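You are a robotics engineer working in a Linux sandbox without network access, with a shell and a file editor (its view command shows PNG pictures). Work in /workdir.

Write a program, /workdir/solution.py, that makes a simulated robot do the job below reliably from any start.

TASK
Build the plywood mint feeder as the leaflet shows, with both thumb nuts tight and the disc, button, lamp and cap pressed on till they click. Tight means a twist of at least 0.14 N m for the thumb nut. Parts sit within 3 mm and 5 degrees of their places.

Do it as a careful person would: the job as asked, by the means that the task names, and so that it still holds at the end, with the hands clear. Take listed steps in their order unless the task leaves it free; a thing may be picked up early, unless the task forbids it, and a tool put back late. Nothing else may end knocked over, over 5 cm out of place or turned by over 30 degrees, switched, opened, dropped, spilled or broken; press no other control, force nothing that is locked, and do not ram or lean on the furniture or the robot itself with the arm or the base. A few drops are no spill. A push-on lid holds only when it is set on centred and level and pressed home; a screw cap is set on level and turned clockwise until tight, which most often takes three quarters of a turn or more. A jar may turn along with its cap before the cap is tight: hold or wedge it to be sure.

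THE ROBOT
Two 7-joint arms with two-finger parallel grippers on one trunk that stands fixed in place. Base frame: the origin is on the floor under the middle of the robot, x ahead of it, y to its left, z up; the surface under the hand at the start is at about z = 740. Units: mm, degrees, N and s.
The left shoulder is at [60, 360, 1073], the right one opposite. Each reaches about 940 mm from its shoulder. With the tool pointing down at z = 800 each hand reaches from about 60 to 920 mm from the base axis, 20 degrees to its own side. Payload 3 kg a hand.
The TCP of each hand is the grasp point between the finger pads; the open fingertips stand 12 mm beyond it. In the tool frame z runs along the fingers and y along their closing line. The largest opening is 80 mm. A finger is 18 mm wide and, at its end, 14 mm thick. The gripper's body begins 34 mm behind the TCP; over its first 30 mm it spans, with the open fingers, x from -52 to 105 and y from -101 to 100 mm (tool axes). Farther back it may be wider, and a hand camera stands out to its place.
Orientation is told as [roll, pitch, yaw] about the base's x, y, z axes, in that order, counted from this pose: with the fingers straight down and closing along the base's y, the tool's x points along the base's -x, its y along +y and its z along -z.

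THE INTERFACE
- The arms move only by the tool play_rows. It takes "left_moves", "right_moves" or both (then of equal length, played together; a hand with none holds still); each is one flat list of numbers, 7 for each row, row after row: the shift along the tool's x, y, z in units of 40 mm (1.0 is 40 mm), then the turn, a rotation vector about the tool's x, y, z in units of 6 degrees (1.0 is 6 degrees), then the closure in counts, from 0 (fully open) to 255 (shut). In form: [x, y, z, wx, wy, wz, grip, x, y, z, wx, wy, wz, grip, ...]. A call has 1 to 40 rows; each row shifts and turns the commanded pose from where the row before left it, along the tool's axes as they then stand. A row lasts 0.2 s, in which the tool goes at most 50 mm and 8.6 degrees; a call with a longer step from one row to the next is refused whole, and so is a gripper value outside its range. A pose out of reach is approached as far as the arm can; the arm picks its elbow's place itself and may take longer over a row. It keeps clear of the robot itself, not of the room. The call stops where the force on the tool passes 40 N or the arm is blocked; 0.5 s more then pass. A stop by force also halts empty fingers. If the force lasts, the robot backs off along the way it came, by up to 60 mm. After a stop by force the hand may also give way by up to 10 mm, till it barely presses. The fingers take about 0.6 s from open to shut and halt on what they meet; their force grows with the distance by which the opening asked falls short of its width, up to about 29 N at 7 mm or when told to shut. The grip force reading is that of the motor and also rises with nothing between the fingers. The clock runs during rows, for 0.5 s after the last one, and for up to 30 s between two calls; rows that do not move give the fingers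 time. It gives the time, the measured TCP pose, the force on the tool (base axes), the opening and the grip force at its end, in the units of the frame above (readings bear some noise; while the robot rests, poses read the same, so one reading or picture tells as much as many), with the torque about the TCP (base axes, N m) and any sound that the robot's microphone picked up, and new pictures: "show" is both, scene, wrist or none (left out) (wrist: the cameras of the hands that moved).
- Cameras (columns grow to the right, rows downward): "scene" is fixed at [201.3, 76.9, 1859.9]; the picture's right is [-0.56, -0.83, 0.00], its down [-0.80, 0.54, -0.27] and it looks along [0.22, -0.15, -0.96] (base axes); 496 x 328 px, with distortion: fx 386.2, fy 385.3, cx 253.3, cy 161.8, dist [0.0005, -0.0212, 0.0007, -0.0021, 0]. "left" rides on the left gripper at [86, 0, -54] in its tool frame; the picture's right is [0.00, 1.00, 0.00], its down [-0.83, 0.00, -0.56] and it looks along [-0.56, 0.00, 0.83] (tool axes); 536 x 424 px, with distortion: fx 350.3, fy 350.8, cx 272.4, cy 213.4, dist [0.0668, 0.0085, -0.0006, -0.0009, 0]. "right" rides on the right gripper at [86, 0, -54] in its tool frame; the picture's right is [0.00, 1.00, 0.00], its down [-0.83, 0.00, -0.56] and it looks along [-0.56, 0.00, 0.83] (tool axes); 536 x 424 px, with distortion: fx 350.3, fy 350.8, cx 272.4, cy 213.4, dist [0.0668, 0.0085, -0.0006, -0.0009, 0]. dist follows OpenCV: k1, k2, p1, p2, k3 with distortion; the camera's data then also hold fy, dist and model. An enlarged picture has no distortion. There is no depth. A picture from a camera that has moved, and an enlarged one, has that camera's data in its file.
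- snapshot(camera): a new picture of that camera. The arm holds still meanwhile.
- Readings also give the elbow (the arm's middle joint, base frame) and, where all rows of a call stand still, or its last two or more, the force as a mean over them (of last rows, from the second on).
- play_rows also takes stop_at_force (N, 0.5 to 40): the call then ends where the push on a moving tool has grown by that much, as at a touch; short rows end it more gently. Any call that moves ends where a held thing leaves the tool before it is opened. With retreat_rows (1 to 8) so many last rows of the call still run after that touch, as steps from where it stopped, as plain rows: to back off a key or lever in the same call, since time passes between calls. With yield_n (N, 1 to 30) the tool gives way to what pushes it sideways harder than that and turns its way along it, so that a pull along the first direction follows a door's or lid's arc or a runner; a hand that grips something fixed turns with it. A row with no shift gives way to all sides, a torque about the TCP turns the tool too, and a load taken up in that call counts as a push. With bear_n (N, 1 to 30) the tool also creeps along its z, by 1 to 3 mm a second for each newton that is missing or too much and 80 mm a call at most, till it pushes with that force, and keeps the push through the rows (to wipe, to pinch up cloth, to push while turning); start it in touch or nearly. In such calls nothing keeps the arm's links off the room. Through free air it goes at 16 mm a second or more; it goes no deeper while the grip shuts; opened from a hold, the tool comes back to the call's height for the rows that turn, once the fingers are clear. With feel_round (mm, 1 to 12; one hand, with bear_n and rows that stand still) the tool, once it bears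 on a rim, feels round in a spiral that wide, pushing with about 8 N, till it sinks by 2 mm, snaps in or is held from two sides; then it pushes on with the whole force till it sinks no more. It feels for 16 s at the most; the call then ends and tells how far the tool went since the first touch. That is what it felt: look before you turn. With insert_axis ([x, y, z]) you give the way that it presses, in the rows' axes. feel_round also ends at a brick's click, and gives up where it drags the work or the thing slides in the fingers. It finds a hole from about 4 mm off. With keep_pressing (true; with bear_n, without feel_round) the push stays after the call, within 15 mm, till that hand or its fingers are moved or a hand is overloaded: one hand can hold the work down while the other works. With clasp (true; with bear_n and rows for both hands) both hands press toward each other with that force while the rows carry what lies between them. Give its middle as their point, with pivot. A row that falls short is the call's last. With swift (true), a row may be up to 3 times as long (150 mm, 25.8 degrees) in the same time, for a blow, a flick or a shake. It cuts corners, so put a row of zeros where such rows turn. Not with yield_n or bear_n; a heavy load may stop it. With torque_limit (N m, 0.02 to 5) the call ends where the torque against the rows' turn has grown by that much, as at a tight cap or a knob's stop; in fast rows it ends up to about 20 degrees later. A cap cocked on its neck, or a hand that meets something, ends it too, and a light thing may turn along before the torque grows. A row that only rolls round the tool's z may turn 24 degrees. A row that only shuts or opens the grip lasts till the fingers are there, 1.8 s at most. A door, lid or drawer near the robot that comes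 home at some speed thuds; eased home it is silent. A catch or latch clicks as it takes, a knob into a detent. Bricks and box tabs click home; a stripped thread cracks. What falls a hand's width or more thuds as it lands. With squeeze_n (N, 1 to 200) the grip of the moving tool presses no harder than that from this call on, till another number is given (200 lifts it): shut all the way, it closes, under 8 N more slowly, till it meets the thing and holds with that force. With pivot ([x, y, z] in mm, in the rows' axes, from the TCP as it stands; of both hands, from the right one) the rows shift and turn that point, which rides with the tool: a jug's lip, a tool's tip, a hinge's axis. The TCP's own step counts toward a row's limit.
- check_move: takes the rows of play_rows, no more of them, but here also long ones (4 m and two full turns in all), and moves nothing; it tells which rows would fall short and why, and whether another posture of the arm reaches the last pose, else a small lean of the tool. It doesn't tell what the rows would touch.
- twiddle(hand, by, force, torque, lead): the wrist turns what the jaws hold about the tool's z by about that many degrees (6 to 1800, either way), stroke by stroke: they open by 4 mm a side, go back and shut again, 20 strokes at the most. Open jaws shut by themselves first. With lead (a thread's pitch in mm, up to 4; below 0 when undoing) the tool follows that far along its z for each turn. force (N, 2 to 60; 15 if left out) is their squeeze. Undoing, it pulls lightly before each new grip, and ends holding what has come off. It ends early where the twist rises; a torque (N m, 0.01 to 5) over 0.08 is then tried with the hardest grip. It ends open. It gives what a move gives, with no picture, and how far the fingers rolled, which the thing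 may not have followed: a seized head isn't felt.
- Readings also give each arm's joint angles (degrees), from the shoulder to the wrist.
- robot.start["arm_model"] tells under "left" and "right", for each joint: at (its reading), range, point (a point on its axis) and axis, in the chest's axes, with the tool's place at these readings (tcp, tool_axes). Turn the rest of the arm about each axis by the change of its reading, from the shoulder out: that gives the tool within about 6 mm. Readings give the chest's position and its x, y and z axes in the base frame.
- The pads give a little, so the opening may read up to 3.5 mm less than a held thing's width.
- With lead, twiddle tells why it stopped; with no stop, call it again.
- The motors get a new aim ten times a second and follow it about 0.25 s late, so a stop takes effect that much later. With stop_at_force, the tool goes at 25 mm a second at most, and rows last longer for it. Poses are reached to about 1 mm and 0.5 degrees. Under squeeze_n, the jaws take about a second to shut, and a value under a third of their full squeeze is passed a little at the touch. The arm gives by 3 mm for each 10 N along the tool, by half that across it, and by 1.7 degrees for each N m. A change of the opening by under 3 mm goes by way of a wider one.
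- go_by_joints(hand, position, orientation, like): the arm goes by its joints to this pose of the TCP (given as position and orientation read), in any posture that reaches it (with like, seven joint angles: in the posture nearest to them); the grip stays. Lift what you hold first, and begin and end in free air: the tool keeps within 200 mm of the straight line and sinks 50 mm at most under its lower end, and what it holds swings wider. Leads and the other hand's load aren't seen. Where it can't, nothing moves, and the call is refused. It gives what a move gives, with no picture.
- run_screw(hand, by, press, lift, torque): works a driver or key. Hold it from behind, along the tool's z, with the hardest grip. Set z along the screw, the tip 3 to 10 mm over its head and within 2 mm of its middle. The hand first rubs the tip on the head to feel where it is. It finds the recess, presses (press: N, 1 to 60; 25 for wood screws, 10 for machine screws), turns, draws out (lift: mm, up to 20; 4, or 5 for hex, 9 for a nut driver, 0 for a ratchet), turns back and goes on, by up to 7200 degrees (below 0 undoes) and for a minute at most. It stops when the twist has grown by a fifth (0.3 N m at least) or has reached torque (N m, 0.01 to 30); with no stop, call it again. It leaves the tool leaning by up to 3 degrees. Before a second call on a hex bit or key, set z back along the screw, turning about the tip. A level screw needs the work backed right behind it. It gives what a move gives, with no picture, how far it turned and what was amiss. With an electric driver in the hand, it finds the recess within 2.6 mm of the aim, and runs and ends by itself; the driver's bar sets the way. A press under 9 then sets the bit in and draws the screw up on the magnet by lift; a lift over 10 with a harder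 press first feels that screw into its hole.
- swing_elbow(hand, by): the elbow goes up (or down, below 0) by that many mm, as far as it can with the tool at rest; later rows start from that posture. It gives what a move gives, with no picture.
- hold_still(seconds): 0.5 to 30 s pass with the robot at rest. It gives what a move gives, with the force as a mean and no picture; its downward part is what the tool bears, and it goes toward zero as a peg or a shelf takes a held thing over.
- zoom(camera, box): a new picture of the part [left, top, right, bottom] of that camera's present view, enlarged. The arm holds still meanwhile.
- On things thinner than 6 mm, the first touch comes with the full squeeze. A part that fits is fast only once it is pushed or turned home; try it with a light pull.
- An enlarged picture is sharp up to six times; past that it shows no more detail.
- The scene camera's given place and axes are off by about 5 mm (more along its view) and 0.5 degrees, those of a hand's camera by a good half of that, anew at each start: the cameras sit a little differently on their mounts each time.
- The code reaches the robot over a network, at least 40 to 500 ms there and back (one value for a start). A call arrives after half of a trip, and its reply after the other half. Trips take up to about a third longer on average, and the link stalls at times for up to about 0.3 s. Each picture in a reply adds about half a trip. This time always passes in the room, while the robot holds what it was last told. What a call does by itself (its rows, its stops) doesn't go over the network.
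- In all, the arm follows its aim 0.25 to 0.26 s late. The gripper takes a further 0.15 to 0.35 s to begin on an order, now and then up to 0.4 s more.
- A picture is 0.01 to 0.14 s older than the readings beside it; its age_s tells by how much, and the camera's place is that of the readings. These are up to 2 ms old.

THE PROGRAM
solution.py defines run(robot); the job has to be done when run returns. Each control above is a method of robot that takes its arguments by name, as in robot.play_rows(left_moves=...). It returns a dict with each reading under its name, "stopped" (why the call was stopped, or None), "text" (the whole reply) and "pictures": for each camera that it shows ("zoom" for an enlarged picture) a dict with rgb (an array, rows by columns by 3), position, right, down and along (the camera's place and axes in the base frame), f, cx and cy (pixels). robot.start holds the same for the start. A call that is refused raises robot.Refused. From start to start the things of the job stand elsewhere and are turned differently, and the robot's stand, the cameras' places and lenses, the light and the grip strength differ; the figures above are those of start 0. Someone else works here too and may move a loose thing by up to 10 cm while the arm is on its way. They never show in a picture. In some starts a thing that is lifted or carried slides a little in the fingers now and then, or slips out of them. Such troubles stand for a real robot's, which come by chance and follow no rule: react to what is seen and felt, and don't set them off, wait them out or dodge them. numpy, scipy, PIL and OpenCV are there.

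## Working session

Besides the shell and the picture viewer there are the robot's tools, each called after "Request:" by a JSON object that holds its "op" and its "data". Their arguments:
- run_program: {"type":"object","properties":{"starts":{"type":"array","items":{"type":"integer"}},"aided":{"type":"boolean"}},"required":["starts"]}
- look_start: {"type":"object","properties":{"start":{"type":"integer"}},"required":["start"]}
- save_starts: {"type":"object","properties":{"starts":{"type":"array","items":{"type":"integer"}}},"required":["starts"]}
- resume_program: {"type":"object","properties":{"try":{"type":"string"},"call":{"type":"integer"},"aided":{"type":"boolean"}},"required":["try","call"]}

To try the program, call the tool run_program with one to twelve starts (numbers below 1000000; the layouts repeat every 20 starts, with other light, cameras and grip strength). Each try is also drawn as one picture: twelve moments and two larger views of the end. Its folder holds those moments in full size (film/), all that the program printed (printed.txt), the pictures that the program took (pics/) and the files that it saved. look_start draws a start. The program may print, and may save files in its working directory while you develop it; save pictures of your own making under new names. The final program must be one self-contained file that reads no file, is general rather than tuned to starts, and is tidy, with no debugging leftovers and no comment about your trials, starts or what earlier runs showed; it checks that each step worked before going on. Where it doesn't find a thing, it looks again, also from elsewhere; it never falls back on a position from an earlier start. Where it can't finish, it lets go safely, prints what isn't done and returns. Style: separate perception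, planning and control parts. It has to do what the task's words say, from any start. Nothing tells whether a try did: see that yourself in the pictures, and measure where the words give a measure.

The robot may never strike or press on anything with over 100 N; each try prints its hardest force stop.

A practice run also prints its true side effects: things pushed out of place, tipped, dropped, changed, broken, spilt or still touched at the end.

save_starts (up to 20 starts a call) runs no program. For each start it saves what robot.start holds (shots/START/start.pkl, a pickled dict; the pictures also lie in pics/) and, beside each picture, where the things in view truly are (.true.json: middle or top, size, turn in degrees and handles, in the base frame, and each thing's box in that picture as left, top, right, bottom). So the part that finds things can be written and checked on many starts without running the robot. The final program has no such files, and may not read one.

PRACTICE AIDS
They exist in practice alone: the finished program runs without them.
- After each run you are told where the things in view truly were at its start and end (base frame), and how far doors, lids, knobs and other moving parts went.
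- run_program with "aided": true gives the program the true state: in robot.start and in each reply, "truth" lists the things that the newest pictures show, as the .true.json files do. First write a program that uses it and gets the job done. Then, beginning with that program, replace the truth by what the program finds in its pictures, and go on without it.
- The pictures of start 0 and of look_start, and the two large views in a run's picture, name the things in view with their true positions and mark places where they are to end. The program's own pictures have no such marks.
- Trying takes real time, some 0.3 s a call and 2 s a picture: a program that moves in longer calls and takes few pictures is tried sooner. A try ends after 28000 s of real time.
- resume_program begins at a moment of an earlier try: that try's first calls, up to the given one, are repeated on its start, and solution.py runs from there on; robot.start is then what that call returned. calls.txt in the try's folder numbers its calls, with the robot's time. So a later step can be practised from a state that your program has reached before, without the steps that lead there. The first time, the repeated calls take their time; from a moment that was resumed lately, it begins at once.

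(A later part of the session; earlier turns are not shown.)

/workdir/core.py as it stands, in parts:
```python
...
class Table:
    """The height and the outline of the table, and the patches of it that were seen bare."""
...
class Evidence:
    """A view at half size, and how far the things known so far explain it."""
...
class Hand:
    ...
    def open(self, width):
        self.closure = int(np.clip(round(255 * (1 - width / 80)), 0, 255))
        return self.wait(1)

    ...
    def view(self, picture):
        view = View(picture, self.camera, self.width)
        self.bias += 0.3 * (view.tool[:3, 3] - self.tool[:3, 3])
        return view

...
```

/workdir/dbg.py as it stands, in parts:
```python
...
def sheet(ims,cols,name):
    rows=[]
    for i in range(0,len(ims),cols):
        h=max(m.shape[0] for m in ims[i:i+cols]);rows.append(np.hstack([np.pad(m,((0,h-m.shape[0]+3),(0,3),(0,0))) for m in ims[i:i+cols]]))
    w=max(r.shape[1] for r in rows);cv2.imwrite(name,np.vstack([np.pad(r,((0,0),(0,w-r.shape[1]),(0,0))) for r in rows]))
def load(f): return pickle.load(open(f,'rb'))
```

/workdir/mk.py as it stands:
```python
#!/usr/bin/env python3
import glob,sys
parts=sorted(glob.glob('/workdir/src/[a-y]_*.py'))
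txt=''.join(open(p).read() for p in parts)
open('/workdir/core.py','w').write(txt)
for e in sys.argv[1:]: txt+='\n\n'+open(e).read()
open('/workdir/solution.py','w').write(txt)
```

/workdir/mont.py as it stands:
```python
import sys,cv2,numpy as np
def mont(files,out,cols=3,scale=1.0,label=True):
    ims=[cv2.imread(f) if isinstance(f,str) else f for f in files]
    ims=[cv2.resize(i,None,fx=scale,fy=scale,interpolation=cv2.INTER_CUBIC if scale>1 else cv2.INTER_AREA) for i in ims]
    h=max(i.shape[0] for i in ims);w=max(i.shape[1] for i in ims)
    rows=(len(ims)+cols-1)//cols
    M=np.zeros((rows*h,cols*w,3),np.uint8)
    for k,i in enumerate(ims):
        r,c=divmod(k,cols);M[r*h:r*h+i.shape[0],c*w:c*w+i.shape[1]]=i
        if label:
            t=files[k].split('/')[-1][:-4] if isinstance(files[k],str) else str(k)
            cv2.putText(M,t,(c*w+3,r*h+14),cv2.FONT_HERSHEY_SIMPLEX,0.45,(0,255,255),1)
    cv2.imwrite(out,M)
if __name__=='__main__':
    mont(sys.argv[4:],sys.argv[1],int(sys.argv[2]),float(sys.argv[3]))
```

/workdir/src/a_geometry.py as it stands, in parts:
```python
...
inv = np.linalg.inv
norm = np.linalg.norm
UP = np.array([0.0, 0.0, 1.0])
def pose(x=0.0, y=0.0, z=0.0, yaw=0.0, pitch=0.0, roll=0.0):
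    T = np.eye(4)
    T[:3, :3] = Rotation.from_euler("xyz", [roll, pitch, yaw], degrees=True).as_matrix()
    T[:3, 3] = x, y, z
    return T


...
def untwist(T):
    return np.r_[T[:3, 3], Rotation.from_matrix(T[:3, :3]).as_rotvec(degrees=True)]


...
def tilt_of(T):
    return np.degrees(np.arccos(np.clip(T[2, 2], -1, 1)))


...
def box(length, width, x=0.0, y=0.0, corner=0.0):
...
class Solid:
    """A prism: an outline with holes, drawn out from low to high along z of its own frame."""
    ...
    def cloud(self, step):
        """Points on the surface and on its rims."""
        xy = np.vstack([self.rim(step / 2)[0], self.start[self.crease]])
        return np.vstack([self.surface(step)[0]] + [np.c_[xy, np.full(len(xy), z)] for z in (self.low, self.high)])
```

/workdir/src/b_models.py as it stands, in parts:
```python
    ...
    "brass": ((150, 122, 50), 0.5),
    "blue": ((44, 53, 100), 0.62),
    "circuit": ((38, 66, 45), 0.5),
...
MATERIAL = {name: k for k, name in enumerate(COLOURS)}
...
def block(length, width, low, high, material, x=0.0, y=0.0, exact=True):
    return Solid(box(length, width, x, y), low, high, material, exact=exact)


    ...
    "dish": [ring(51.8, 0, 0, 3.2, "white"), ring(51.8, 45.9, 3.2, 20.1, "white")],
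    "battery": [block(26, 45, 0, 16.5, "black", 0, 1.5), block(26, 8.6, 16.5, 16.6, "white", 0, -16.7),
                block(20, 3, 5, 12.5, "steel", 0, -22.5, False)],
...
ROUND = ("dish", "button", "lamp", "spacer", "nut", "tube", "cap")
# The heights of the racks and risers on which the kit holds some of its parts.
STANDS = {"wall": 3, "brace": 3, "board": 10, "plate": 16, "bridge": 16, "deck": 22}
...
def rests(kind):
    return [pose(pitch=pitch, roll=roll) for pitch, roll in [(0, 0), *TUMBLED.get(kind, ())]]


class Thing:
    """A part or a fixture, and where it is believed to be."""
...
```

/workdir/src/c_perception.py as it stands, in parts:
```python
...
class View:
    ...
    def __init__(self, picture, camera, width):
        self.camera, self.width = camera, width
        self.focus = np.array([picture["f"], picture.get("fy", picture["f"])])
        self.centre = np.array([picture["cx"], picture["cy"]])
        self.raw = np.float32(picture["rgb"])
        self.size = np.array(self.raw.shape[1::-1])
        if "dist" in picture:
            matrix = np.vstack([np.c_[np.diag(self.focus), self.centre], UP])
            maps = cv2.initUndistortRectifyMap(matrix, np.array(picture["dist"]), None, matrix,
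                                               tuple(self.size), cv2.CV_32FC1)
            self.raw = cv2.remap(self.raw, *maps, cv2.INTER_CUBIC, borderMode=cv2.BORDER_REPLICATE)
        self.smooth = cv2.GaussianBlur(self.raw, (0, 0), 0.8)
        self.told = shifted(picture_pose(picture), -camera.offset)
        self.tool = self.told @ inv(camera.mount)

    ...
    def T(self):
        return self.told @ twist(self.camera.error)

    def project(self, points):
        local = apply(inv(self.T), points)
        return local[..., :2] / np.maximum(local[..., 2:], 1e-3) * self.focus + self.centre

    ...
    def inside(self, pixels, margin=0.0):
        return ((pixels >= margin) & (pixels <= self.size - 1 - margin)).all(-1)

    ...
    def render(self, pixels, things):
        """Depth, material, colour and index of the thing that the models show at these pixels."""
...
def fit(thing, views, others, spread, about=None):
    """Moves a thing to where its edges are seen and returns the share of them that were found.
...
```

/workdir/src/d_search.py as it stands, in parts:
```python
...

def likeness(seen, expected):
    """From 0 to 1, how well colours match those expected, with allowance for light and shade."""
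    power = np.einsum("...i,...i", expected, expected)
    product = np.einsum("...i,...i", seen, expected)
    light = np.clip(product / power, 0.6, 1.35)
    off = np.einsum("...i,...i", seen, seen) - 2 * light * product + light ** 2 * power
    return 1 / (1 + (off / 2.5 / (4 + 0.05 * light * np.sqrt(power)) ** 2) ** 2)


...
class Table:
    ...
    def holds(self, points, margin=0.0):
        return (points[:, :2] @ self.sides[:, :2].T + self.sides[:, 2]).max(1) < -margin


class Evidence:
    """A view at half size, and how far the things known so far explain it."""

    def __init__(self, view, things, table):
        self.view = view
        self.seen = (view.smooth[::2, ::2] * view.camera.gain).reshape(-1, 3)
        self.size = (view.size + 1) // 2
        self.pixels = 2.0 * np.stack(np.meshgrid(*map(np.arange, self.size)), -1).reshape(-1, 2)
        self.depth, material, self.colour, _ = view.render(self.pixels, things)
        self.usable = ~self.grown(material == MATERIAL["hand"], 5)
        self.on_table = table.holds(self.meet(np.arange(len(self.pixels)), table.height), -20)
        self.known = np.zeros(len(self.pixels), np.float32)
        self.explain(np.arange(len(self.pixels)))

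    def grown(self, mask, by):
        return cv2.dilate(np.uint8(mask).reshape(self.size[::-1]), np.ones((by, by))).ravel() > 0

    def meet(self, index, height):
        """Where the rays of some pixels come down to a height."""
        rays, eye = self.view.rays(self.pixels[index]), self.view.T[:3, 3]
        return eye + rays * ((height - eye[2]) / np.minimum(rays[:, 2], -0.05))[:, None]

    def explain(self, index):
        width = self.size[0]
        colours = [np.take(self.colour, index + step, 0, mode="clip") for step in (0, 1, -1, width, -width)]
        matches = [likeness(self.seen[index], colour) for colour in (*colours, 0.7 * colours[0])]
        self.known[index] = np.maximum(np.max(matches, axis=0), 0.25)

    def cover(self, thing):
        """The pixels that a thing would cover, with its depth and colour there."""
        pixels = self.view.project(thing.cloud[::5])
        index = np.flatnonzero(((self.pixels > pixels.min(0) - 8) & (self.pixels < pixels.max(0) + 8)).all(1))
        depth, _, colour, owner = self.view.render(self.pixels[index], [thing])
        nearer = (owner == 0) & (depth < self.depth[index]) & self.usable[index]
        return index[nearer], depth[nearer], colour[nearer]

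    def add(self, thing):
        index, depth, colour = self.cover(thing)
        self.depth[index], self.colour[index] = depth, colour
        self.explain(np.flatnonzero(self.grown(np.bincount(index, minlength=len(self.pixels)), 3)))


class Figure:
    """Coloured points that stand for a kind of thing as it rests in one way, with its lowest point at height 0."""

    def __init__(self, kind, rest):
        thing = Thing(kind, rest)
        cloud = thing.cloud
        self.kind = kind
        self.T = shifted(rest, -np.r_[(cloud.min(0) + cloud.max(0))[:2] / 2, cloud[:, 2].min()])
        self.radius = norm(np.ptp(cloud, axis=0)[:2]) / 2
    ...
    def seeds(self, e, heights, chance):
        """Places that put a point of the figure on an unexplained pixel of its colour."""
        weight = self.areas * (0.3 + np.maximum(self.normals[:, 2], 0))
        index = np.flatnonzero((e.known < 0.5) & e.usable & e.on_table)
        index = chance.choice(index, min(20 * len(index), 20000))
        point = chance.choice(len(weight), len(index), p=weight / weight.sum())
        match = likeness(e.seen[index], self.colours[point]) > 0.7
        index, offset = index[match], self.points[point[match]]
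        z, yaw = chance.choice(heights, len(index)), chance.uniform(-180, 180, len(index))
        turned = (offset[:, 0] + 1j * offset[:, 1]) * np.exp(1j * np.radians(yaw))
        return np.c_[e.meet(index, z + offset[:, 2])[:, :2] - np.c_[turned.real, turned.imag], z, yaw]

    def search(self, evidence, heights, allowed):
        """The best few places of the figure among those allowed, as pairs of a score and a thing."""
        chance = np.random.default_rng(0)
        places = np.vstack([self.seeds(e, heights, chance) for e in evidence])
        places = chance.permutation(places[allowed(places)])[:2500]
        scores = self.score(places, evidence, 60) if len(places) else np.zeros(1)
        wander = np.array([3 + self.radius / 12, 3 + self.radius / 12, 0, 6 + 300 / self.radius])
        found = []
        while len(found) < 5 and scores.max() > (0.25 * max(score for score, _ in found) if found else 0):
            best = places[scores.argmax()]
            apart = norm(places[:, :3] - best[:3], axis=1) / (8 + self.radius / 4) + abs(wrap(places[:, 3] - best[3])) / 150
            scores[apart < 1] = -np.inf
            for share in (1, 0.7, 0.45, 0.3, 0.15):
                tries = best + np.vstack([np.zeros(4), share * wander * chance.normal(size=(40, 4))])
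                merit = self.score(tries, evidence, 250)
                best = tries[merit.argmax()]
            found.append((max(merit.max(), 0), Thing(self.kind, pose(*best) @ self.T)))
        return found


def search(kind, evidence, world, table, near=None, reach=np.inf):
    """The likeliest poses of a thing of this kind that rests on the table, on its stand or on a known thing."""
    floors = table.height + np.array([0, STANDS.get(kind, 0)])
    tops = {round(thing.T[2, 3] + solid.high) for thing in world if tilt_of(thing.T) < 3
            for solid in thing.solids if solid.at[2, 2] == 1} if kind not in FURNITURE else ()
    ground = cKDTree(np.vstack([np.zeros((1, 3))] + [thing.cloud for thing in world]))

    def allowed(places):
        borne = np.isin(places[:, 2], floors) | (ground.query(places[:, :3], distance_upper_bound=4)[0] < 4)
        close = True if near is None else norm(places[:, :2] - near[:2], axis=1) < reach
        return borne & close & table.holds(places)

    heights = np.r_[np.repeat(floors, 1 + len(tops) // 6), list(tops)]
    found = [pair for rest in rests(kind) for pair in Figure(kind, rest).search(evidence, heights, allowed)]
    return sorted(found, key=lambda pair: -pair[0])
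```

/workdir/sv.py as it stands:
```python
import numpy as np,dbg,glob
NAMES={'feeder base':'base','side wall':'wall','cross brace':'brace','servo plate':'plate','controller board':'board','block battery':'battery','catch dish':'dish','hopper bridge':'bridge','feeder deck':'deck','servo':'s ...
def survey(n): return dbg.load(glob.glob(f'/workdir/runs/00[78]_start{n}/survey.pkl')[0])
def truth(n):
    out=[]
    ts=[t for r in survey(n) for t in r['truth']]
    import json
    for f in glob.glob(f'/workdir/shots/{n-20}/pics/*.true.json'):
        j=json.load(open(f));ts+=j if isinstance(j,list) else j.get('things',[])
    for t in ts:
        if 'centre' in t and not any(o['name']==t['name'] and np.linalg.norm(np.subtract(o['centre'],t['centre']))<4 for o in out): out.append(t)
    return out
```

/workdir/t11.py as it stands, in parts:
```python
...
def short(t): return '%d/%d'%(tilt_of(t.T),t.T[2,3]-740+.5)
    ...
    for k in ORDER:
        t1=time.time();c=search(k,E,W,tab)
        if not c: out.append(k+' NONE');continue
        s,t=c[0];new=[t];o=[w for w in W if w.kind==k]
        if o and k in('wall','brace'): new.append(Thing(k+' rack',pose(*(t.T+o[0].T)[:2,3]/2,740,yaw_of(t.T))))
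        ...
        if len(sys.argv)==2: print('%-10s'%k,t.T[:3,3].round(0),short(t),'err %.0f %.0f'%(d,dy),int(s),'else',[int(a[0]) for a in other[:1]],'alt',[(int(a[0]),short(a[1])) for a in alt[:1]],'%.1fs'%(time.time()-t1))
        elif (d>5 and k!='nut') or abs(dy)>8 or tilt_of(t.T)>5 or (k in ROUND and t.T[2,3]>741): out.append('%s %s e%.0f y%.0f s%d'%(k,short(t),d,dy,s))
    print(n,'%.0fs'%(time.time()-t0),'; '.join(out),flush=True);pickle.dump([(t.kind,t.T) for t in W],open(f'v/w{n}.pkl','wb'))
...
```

View /workdir/v/a.png

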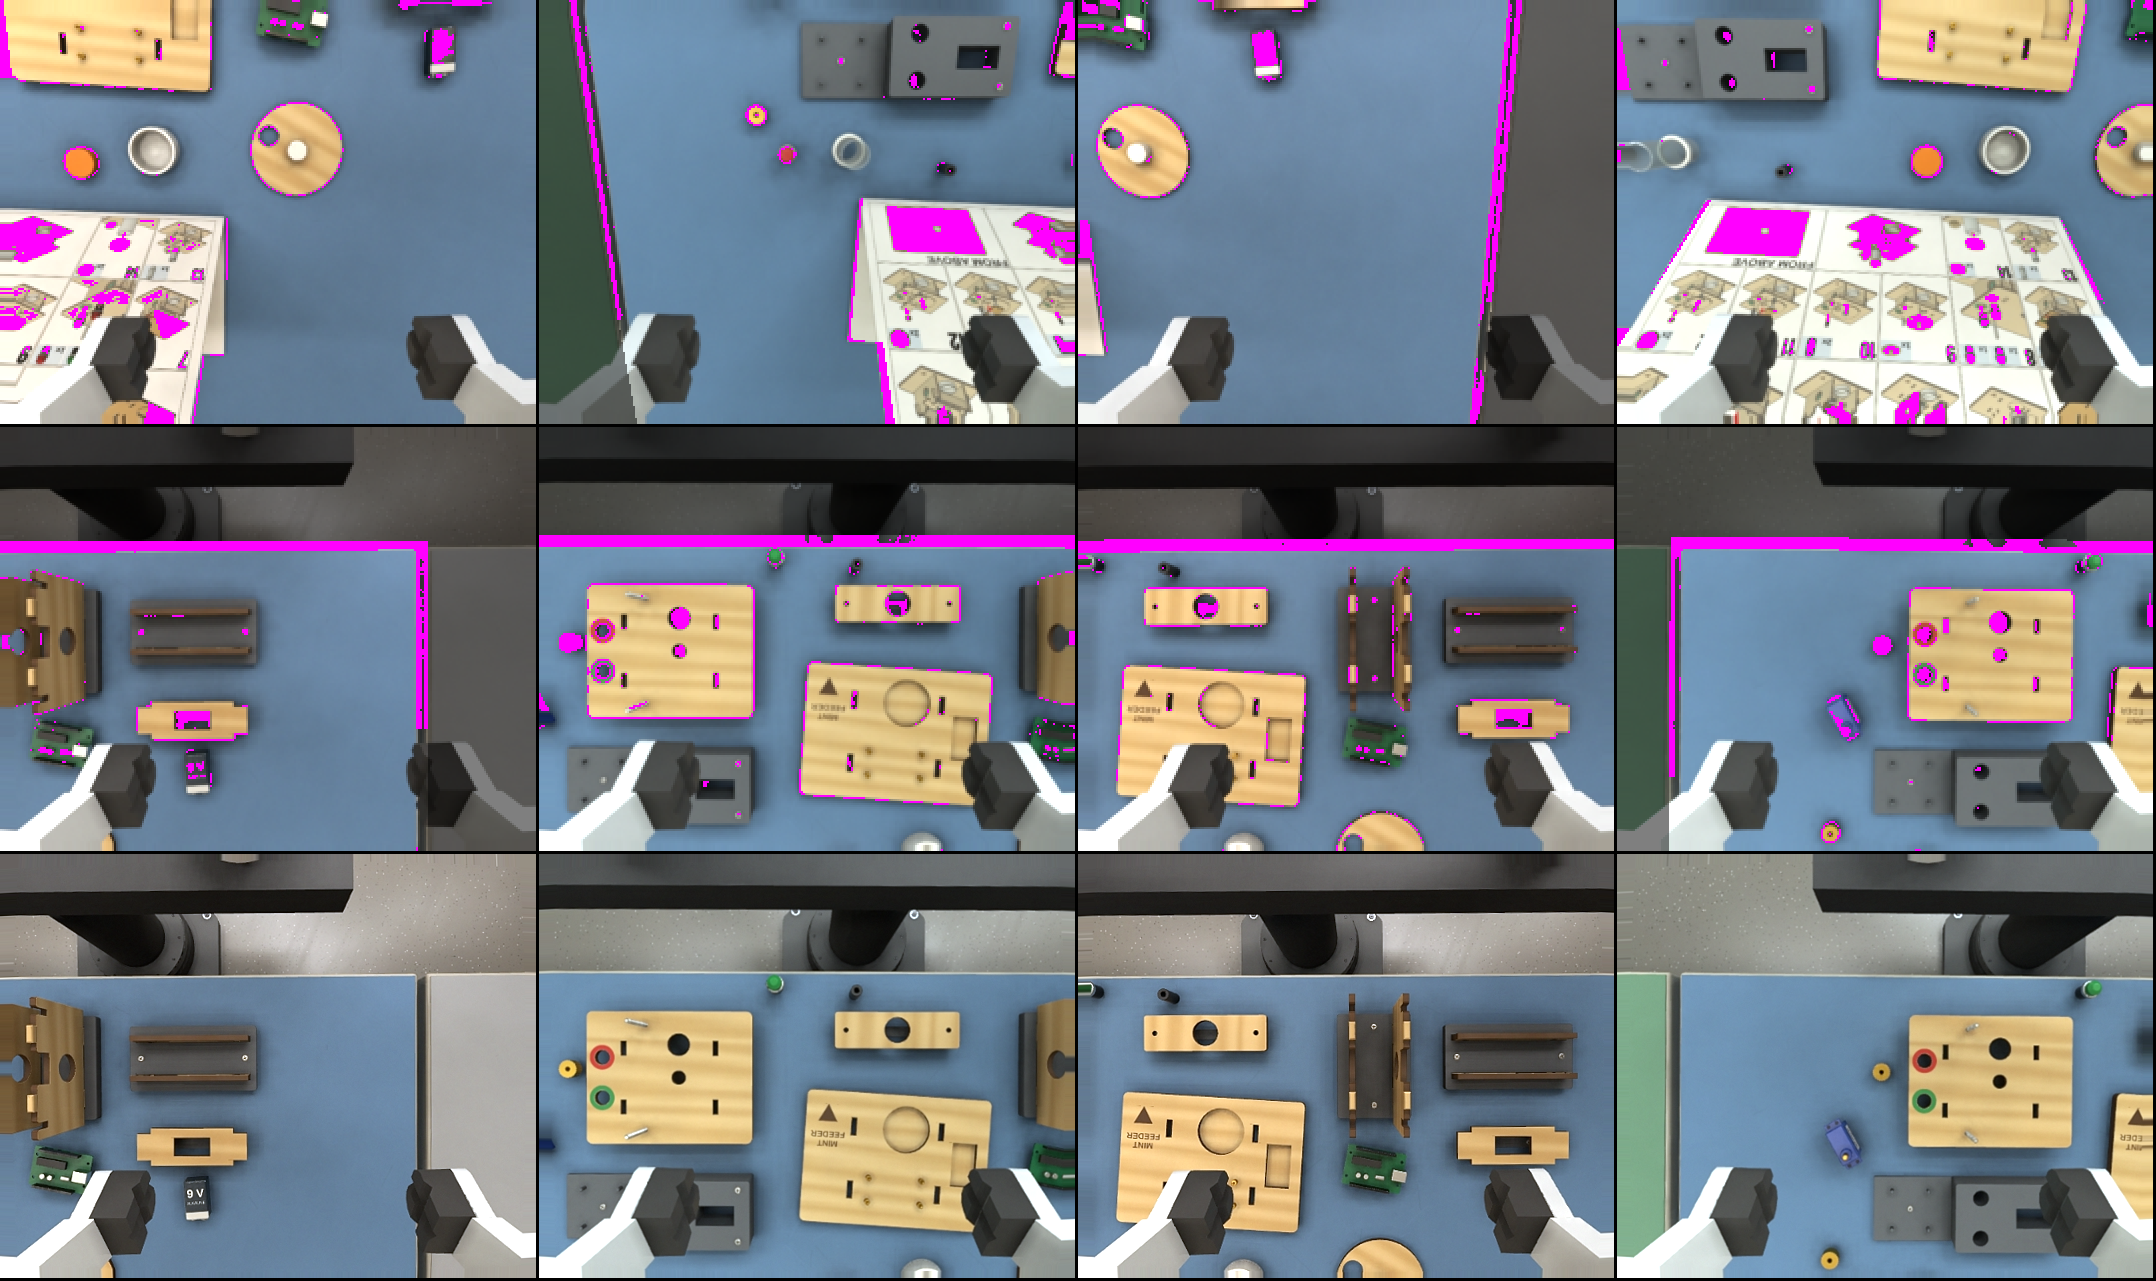

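```bash
cd /workdir && python3 - <<'EOF'
s=open('/workdir/src/d_search.py').read()
a=s.index('class Evidence:');b=s.index('class Figure:')
s=s[:a]+'''class Evidence:
    """A view at half size, and how far the things known so far explain it."""

    def __init__(self, view, things, table):
        self.view = view
        self.size = (view.size + 1) // 2
        self.pixels = 2.0 * np.stack(np.meshgrid(*map(np.arange, self.size)), -1).reshape(-1, 2)
        everywhere = np.arange(len(self.pixels))
        self.depth, material, self.colour, owner = view.render(self.pixels, things)
        self.usable = (table.holds(self.meet(everywhere, table.height)) | (owner >= 0))
        self.usable &= ~self.grown(material == MATERIAL["hand"], 7)
        self.excused = material == MATERIAL["paper"]
        for thing in things:
            self.excused |= self.outline(thing) & (owner < 0) & (thing.kind in STANDS)
        seen = (view.smooth[::2, ::2] * view.camera.gain).reshape(-1, 3)
        self.seen = seen / np.float32(np.median((seen.sum(1) / self.colour.sum(1))[self.usable]) if self.usable.any() else 1)
        self.known = np.zeros(len(self.pixels), np.float32)
        self.explain(everywhere)

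    def grown(self, mask, by):
        return cv2.dilate(np.uint8(mask).reshape(self.size[::-1]), np.ones((by, by))).ravel() > 0

    def meet(self, index, height):
        """Where the rays of some pixels come down to a height."""
        rays, eye = self.view.rays(self.pixels[index]), self.view.T[:3, 3]
        return eye + rays * ((height - eye[2]) / np.minimum(rays[:, 2], -0.05))[:, None]

    def outline(self, thing):
        corners = np.int32(np.clip(self.view.project(thing.cloud) / 2 + 0.5, -9999, 9999))
        return cv2.fillConvexPoly(np.zeros(self.size[::-1], np.uint8), cv2.convexHull(corners), 1).ravel() > 0

    def explain(self, index):
        """Rims, which blur, and print, and what shows through holes are not held against the models."""
        seen, colour = self.seen[index], self.colour[index]
        beside = np.take(self.colour, index + np.outer([1, -1], [1, self.size[0]]).reshape(4, 1), 0, mode="clip")
        doubtful = (abs(beside - colour).sum(2) > 60).any(0) | self.excused[index]
        self.known[index] = np.max([likeness(seen, colour), likeness(seen, 0.75 * colour), 0.25 + 0.55 * doubtful], axis=0)

    def cover(self, thing):
        """The pixels that a thing would cover, with its depth and colour there."""
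        index = np.flatnonzero(self.grown(self.outline(thing), 3))
        depth, _, colour, owner = self.view.render(self.pixels[index], [thing])
        nearer = (owner == 0) & (depth < self.depth[index]) & self.usable[index]
        return index[nearer], depth[nearer], colour[nearer]

    def gain(self, thing):
        """By how many pixels a thing would explain the view better, and how many it would cover."""
        index, _, colour = self.cover(thing)
        return np.array([(likeness(self.seen[index], colour) - self.known[index]).sum(), len(index)])

    def add(self, thing):
        index, depth, colour = self.cover(thing)
        outline = self.outline(thing)
        self.excused |= outline & (thing.kind in STANDS)
        self.depth[index], self.colour[index], self.excused[index] = depth, colour, thing.kind == "leaflet"
        self.explain(np.flatnonzero(self.grown(outline, 5)))


'''+s[b:]
s=s.replace("(e.known < 0.5) & e.usable & e.on_table","(e.known < 0.5) & e.usable").replace("0.6, 1.35","0.6, 1.4")
s+='''

def same_pose(a, b):
    """Whether two poses of a thing are so alike that one edge fit serves for both."""
    turn = untwist(inv(a.T) @ b.T)[3:]
    if a.kind in ROUND:
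        turn = np.degrees(a.T[:3, 2] - b.T[:3, 2])
    elif a.kind in TWO_FOLD:
        turn = min(turn, untwist(inv(a.T) @ b.T @ pose(yaw=180))[3:], key=norm)
    return norm(turn) < 25 and norm(a.T[:3, 3] - b.T[:3, 3]) < 4 + a.radius / 6


def refine(thing, evidence, world, spread):
    """Fits a thing in the views that show most of it; returns its merit and how well it matches them."""
    views = sorted(evidence, key=lambda e: -(e.outline(thing) & e.usable).sum())[:3]
    quality = fit(thing, [e.view for e in views], world, spread)
    gain, covered = sum(e.gain(thing) for e in evidence)
    return gain * (0.2 + quality), min(quality, 2 * gain / (covered + 1))


def find(kind, evidence, world, table, near=None, reach=np.inf):
    """The best supported pose of a thing of this kind, and how well it matches the views."""
    found = search(kind, evidence, world, table, near, reach)
    rivals = []
    for score, thing in found:
        if score > 0.6 * found[0][0] and len(rivals) < 4 and not any(same_pose(thing, rival) for rival in rivals):
            rivals.append(thing)
    results = []
    for thing in rivals:
        loose = 1.5 + thing.radius / 50
        spread = (loose, loose, 8 if kind in STANDS else 0.5, 0, 0, 1.5 + 100 / thing.radius)
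        results.append((*refine(thing, evidence, world, spread), thing))
    return max(results, key=lambda result: result[0])[:0:-1] if results else (None, 0.0)
'''
open('/workdir/src/d_search.py','w').write(s)
s=open('/workdir/src/b_models.py').read()
s=s.replace('''# The heights of the racks''','''TWO_FOLD = ("wall", "brace", "plate", "bridge")
# The heights of the racks''').replace('''"battery": [block(26, 45, 0, 16.5, "black", 0, 1.5),''','''"battery": [Solid(box(26, 45, 0, 1.5), 0, 16.5, "rack", "black"),''')
open('/workdir/src/b_models.py','w').write(s)
s=open('/workdir/t11.py').read()
s=s.replace("c=search(k,E,W,tab)","t,s=find(k,E,W,tab)").replace("if not c:","if not t:").replace("s,t=c[0];","")
a=s.index("        other=");b=s.index("        elif (d>5")
s=s[:a]+"        if len(sys.argv)==2: print('%-10s'%k,t.T[:3,3].round(0),short(t),'err %.0f %.0f'%(d,dy),'%.2f'%s,'%.1fs'%(time.time()-t1))\n"+s[b:]
s=s.replace("s%d'","q%.2f'").replace("or abs(dy)>8","or abs(dy)>8 or s<.3")
open('/workdir/t11.py','w').write(s)
EOF
python3 mk.py; python3 t11.py 20
```

```text
leaflet    [ 695. -140.  740.] 0/0 err -1 0 0.89 1.8s
base       [480. -39. 740.] 0/0 err 0 0 0.94 3.1s
deck       [ 385. -290.  762.] 0/22 err 0 -0 0.90 2.7s
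holder     [ 535. -265.  740.] 0/0 err -1 0 0.78 1.7s
wall       [370. 125. 742.] 0/2 err 1 -0 0.73 1.5s
wall       [370. 175. 743.] 0/3 err 0 0 0.90 1.8s
disc       [625. 156. 740.] 0/0 err -1 0 0.93 2.8s
bridge     [332. -40. 756.] 0/16 err 1 -0 0.93 1.0s
plate      [460. 305. 757.] 0/17 err 1 -0 0.93 0.7s
brace      [382. 305. 749.] 0/9 err 6 0 0.97 1.2s
brace      [338. 312. 743.] 0/3 err 7 0 0.86 0.9s
board      [489. 150. 750.] 0/10 err 0 0 0.75 1.6s
dish       [624.  -5. 740.] 0/0 err 1 0 0.88 1.9s
cap        [638. -92. 740.] 0/0 err -1 0 0.98 1.5s
tube       [ 627. -367.  740.] 0/0 err 1 0 0.81 1.9s
battery    [524. 308. 740.] 0/0 err 0 -0 0.52 0.9s
nut        [ 592. -459.  750.] 90/10 err -1 0 0.50 1.0s
nut        [ 376. -411.  740.] 0/0 err -1 0 0.95 0.8s
button     [ 632. -434.  740.] 0/0 err 0 0 0.25 0.8s
lamp       [ 281. -176.  740.] 0/0 err -1 0 0.55 0.8s
spacer     [289. -85. 740.] 0/0 err 1 0 0.67 0.9s
spacer     [ 649. -255.  740.] 0/0 err 1 0 0.45 0.9s
20 33s servo NONE
```

```bash
cd /workdir && cat > t15.py <<'EOF'
from t11 import *
n=int(sys.argv[1]);k=sys.argv[2];V=views(n);tab=Table(V,740.);W=[Thing(a,T) for a,T in dbg.load(f'v/w{n}.pkl')]
if len(sys.argv)>3: t=Thing(k,pose(*map(float,sys.argv[3:])))
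else: t=[w for w in W if w.kind==k][0]
W=[w for w in W if w.kind!=k or norm(w.T[:2,3]-t.T[:2,3])>40];E=[Evidence(v,W,tab) for v in V];ims=[]
for e in E:
    i,d,c=e.cover(t)
    if not len(i): continue
    print(e.gain(t),np.median(e.seen[i],0),np.median(c,0),likeness(e.seen[i],c).mean(),e.known[i].mean())
    u,v=(e.pixels[i].mean(0)/2).astype(int);r=int(t.radius*.6+6);sl=(slice(max(v-r,0),v+r),slice(max(u-r,0),u+r));m=e.colour.copy();m[i]=c;L=np.zeros(len(m));L[i]=likeness(e.seen[i],c)
    ims+=[cv2.resize(np.clip(a.reshape(*e.size[::-1],3)[sl][:,:,::-1],0,255).astype(np.uint8),(240,240),interpolation=0) for a in(e.seen*1.5,m*1.5,e.known[:,None]*np.ones(3)*255,L[:,None]*np.ones(3)*255)]
print([(int(s),short(q),q.T[:2,3].round()) for s,q in search(k,E,W,tab)[:6]])
dbg.sheet(ims,8,'v/%s.png'%os.environ.get('O','a'))
EOF
python3 t15.py 20 servo 455.4 -451.6 740 -150.6; O=b python3 t15.py 20 nut 591.3 -467.7 740; O=c python3 t15.py 20 button; python3 mont.py v/d.png 1 1 v/a.png v/b.png v/c.png
```

```text
[-1.89  2.  ] [54.37 71.12 85.78] [27.28 32.86 62.  ] 0.054869174682483354 0.99988985
[-23.18 102.  ] [29.55 42.08 58.38] [27.28 32.86 62.  ] 0.479790524449067 0.7070811
[-25.45 281.  ] [53.27 62.41 91.06] [ 44.  53. 100.] 0.5687450557534014 0.659314
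[(0, '0/0', array([ 453., -454.]))]
[32.13 68.  ] [160.7  135.11  62.98] [150. 122.  50.] 0.7225390486402437 0.25
[34.11 80.  ] [117.53 101.7   47.11] [150. 122.  50.] 0.7087016789047235 0.28237897
[(78, '89/10', array([ 588., -475.])), (78, '89/10', array([ 586., -462.])), (78, '89/10', array([ 596., -462.])), (78, '89/10', array([ 588., -474.])), (75, '89/10', array([ 598., -464.])), (73, '0/0', array([ 592., -468.]))]
[25.47 59.  ] [119.4   51.81  47.32] [133.  48.  41.] 0.6820423253061413 0.25039098
[-14.99  23.  ] [62.17 67.33 67.54] [77.14 27.84 23.78] 0.0867621783064064 0.7384175
[(9, '0/0', array([ 632., -434.])), (2, '85/12', array([ 548., -258.])), (0, '180/31', array([919.,  16.])), (0, '180/33', array([519., 307.])), (0, '180/34', array([519., 307.]))]
```

View /workdir/v/d.png

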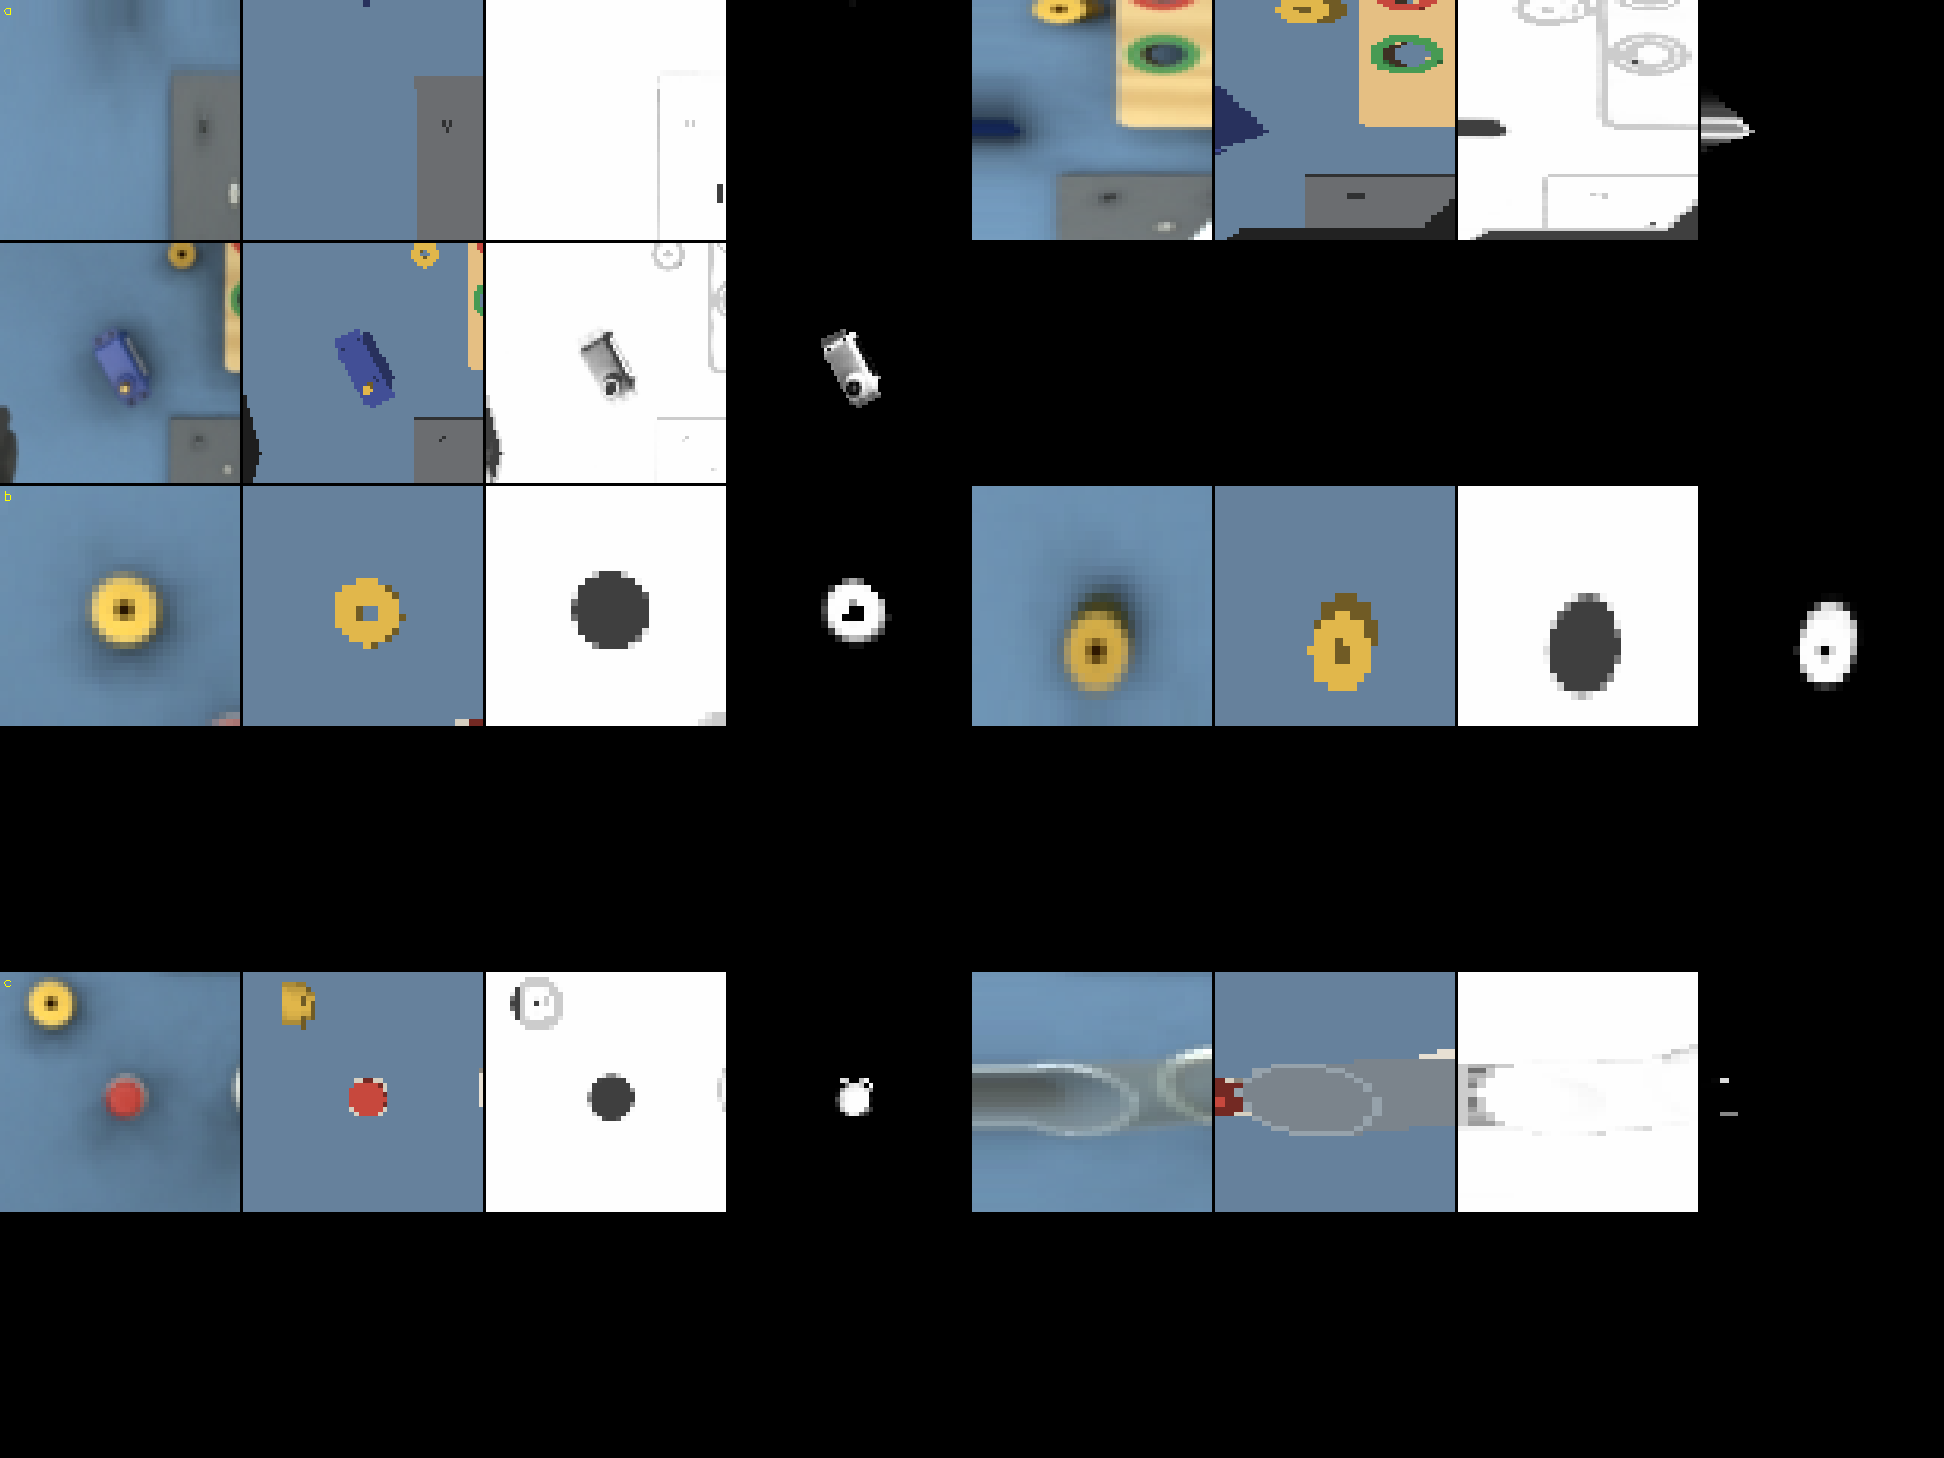

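```bash
cd /workdir && python3 - <<'EOF'
s=open('/workdir/src/c_perception.py').read()
a=s.index('        if "dist" in picture:');b=s.index('        self.smooth =')
s=s[:a]+'''        if "dist" in picture:
            dist, corner = np.array(picture["dist"]), norm(self.size / 2 / self.focus)
            given = np.vstack([np.c_[np.diag(self.focus), self.centre], UP])
            self.focus = self.focus * max(1, 1 + 0.8 * dist[0] * corner ** 2 + 0.8 * dist[1] * corner ** 4)
            wanted = np.vstack([np.c_[np.diag(self.focus), self.centre], UP])
            maps = cv2.initUndistortRectifyMap(given, dist, None, wanted, tuple(self.size), cv2.CV_32FC1)
            self.raw = cv2.remap(self.raw, *maps, cv2.INTER_CUBIC, borderMode=cv2.BORDER_REPLICATE)
'''+s[b:]
open('/workdir/src/c_perception.py','w').write(s)
s=open('/workdir/src/b_models.py').read()
s=s.replace('(44, 53, 100)','(47, 56, 97)')
open('/workdir/src/b_models.py','w').write(s)
s=open('/workdir/src/d_search.py').read()
s=s.replace('def likeness(seen, expected):','def likeness(seen, expected, latitude=1.0):').replace("(off / 2.5 / (4 +","(off / (2.5 * latitude) / (4 +")
s=s.replace('''        self.known[index] = np.max([likeness(seen, colour), likeness(seen, 0.75 * colour), 0.25 + 0.55 * doubtful], axis=0)''','''        latitude = np.where(self.material[index] == MATERIAL["table"], 0.3, 1)
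        matches = [likeness(seen, shade * colour, latitude) for shade in (1, 0.75)]
        self.known[index] = np.max([*matches, 0.25 + 0.55 * doubtful], axis=0)''')
s=s.replace("self.depth, material, self.colour, owner = view","self.depth, self.material, self.colour, owner = view").replace("self.grown(material ==","self.grown(self.material ==").replace("self.excused = material ==","self.excused = self.material ==")
s=s.replace("with its depth and colour there","with its depth, material and colour there").replace("        depth, _, colour, owner = self.view.render(self.pixels[index], [thing])","        depth, material, colour, owner = self.view.render(self.pixels[index], [thing])").replace("depth[nearer], colour[nearer]","depth[nearer], material[nearer], colour[nearer]").replace("index, _, colour = self.cover","index, _, _, colour = self.cover").replace("index, depth, colour = self.cover","index, depth, material, colour = self.cover")
s=s.replace('''        self.depth[index], self.colour[index], self.excused[index] = depth, colour, thing.kind == "leaflet"''','''        self.depth[index], self.material[index], self.colour[index] = depth, material, colour
        self.excused[index] = material == MATERIAL["paper"]''')
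s=s.replace('''    found = [pair for rest in rests(kind) for pair in Figure(kind, rest).search(evidence, heights, allowed)]
    return sorted(found, key=lambda pair: -pair[0])''','''    found = []
    for rest in rests(kind):
        own = []
        for score, thing in sorted(Figure(kind, rest).search(evidence, heights, allowed), key=lambda pair: -pair[0]):
            if not any(same_pose(thing, other) for _, other in own):
                own.append((score * odds(thing) * 0.9 ** len(own), thing))
        found += own
    return sorted(found, key=lambda pair: -pair[0])''')
a=s.index('def same_pose');b=s.index('def refine');sp=s[a:b];s=s[:a]+s[b:]
s=s.replace('def search(kind',sp+'''def odds(thing):
    return 1.0 if tilt_of(thing.T) < 20 else 0.8


def search(kind''')
a=s.index('    rivals = []');b=s.index('        loose =')
s=s[:a]+'''    results = []
    for thing in [thing for score, thing in found[:4] if score > 0.6 * found[0][0]]:
'''+s[b:]
s=s.replace("return gain * (0.2 + quality),","return gain * (0.2 + quality) * odds(thing),")
open('/workdir/src/d_search.py','w').write(s)
EOF
sed -i 's/i,d,c=e.cover/i,d,_,c=e.cover/' t15.py; python3 mk.py; (python3 t11.py 20 21 22 23 24 25 26 27 28 29 > o1.txt 2>&1 & python3 t11.py 30 31 32 33 34 35 36 37 38 39 > o2.txt 2>&1; wait); cat o1.txt o2.txt
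```

```text
20 39s brace 0/11 e8 y0 q0.98
21 39s brace 0/8 e5 y0 q0.69; servo 89/10 e3 y0 q0.81; button 0/14 e1 y0 q0.29
22 38s brace 0/-10 e15 y1 q0.30; spacer 89/6 e596 y0 q0.60; spacer 90/6 e630 y0 q0.61
23 39s brace 0/8 e5 y-0 q0.86; spacer 90/6 e320 y0 q0.49
24 42s spacer 89/6 e512 y0 q0.47
25 45s brace 0/12 e11 y0 q0.71; brace 0/14 e11 y1 q0.78; lamp 85/8 e-1 y0 q0.65
26 44s deck 0/22 e1 y-180 q0.46; lamp 84/8 e-1 y0 q0.82; spacer 0/22 e174 y0 q0.19
27 47s 
28 45s lamp 84/8 e557 y0 q0.27; spacer 89/6 e413 y0 q0.42
29 34s brace 0/11 e8 y-0 q0.89; servo 89/10 e1 y0 q0.86
30 40s brace 0/10 e7 y0 q0.71
31 39s 
32 40s 
33 41s disc 0/1 e6 y-59 q0.80; brace 0/15 e12 y0 q0.77
34 41s cap 0/0 e-1 y0 q0.10; battery 90/13 e639 y0 q1.00; nut 90/10 e-1 y0 q0.75
35 46s brace 0/10 e7 y-0 q0.85; button 0/5 e0 y0 q0.75
36 43s 
37 41s 
38 43s spacer 90/6 e311 y0 q0.46
39 36s brace 0/13 e11 y-0 q0.81; battery 0/0 e623 y36 q0.46; nut 0/5 e-1 y0 q0.74
```

```bash
cd /workdir && cat > t16.py <<'EOF'
from t11 import *
ims=[]
def crop(V,p,lab):
    best=sorted([v for v in V if v.inside(v.project(p),-5)],key=lambda v:norm(v.project(p)-v.centre))[:2]
    for v in best:
        u=v.project(p);im=cv2.getRectSubPix(np.clip(v.raw*v.camera.gain*1.6,0,255).astype(np.uint8),(90,90),tuple(map(float,u)))[:,:,::-1];im=cv2.resize(im,(240,240));cv2.putText(im,lab,(2,14),0,.45,(0,255,255),1);ims.append(im)
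    for _ in range(2-len(best)): ims.append(np.zeros((240,240,3),np.uint8))
for a in sys.argv[1:]:
    n,k=a.split(':');n=int(n);V=views(n);W=[Thing(a,T) for a,T in dbg.load(f'v/w{n}.pkl') if a==k];T=[np.array(o['centre']) for o in truth(n) if NAMES.get(o['name'])==k]
    for t in W:
        c=t.cloud.mean(0)
        if not T or min(norm(c-p) for p in T)>12: crop(V,c,'%d %s found %d %d'%(n,k,*c[:2]))
    for p in T:
        if not W or min(norm(t.cloud.mean(0)-p) for t in W)>12: crop(V,p,'%d true %d %d'%(n,*p[:2]))
dbg.sheet(ims,8,'v/a.png')
EOF
python3 t16.py 22:spacer 23:spacer 24:spacer 26:spacer 28:spacer 28:lamp 34:battery 34:cap 38:spacer 39:battery
```

```text
(no output)
```

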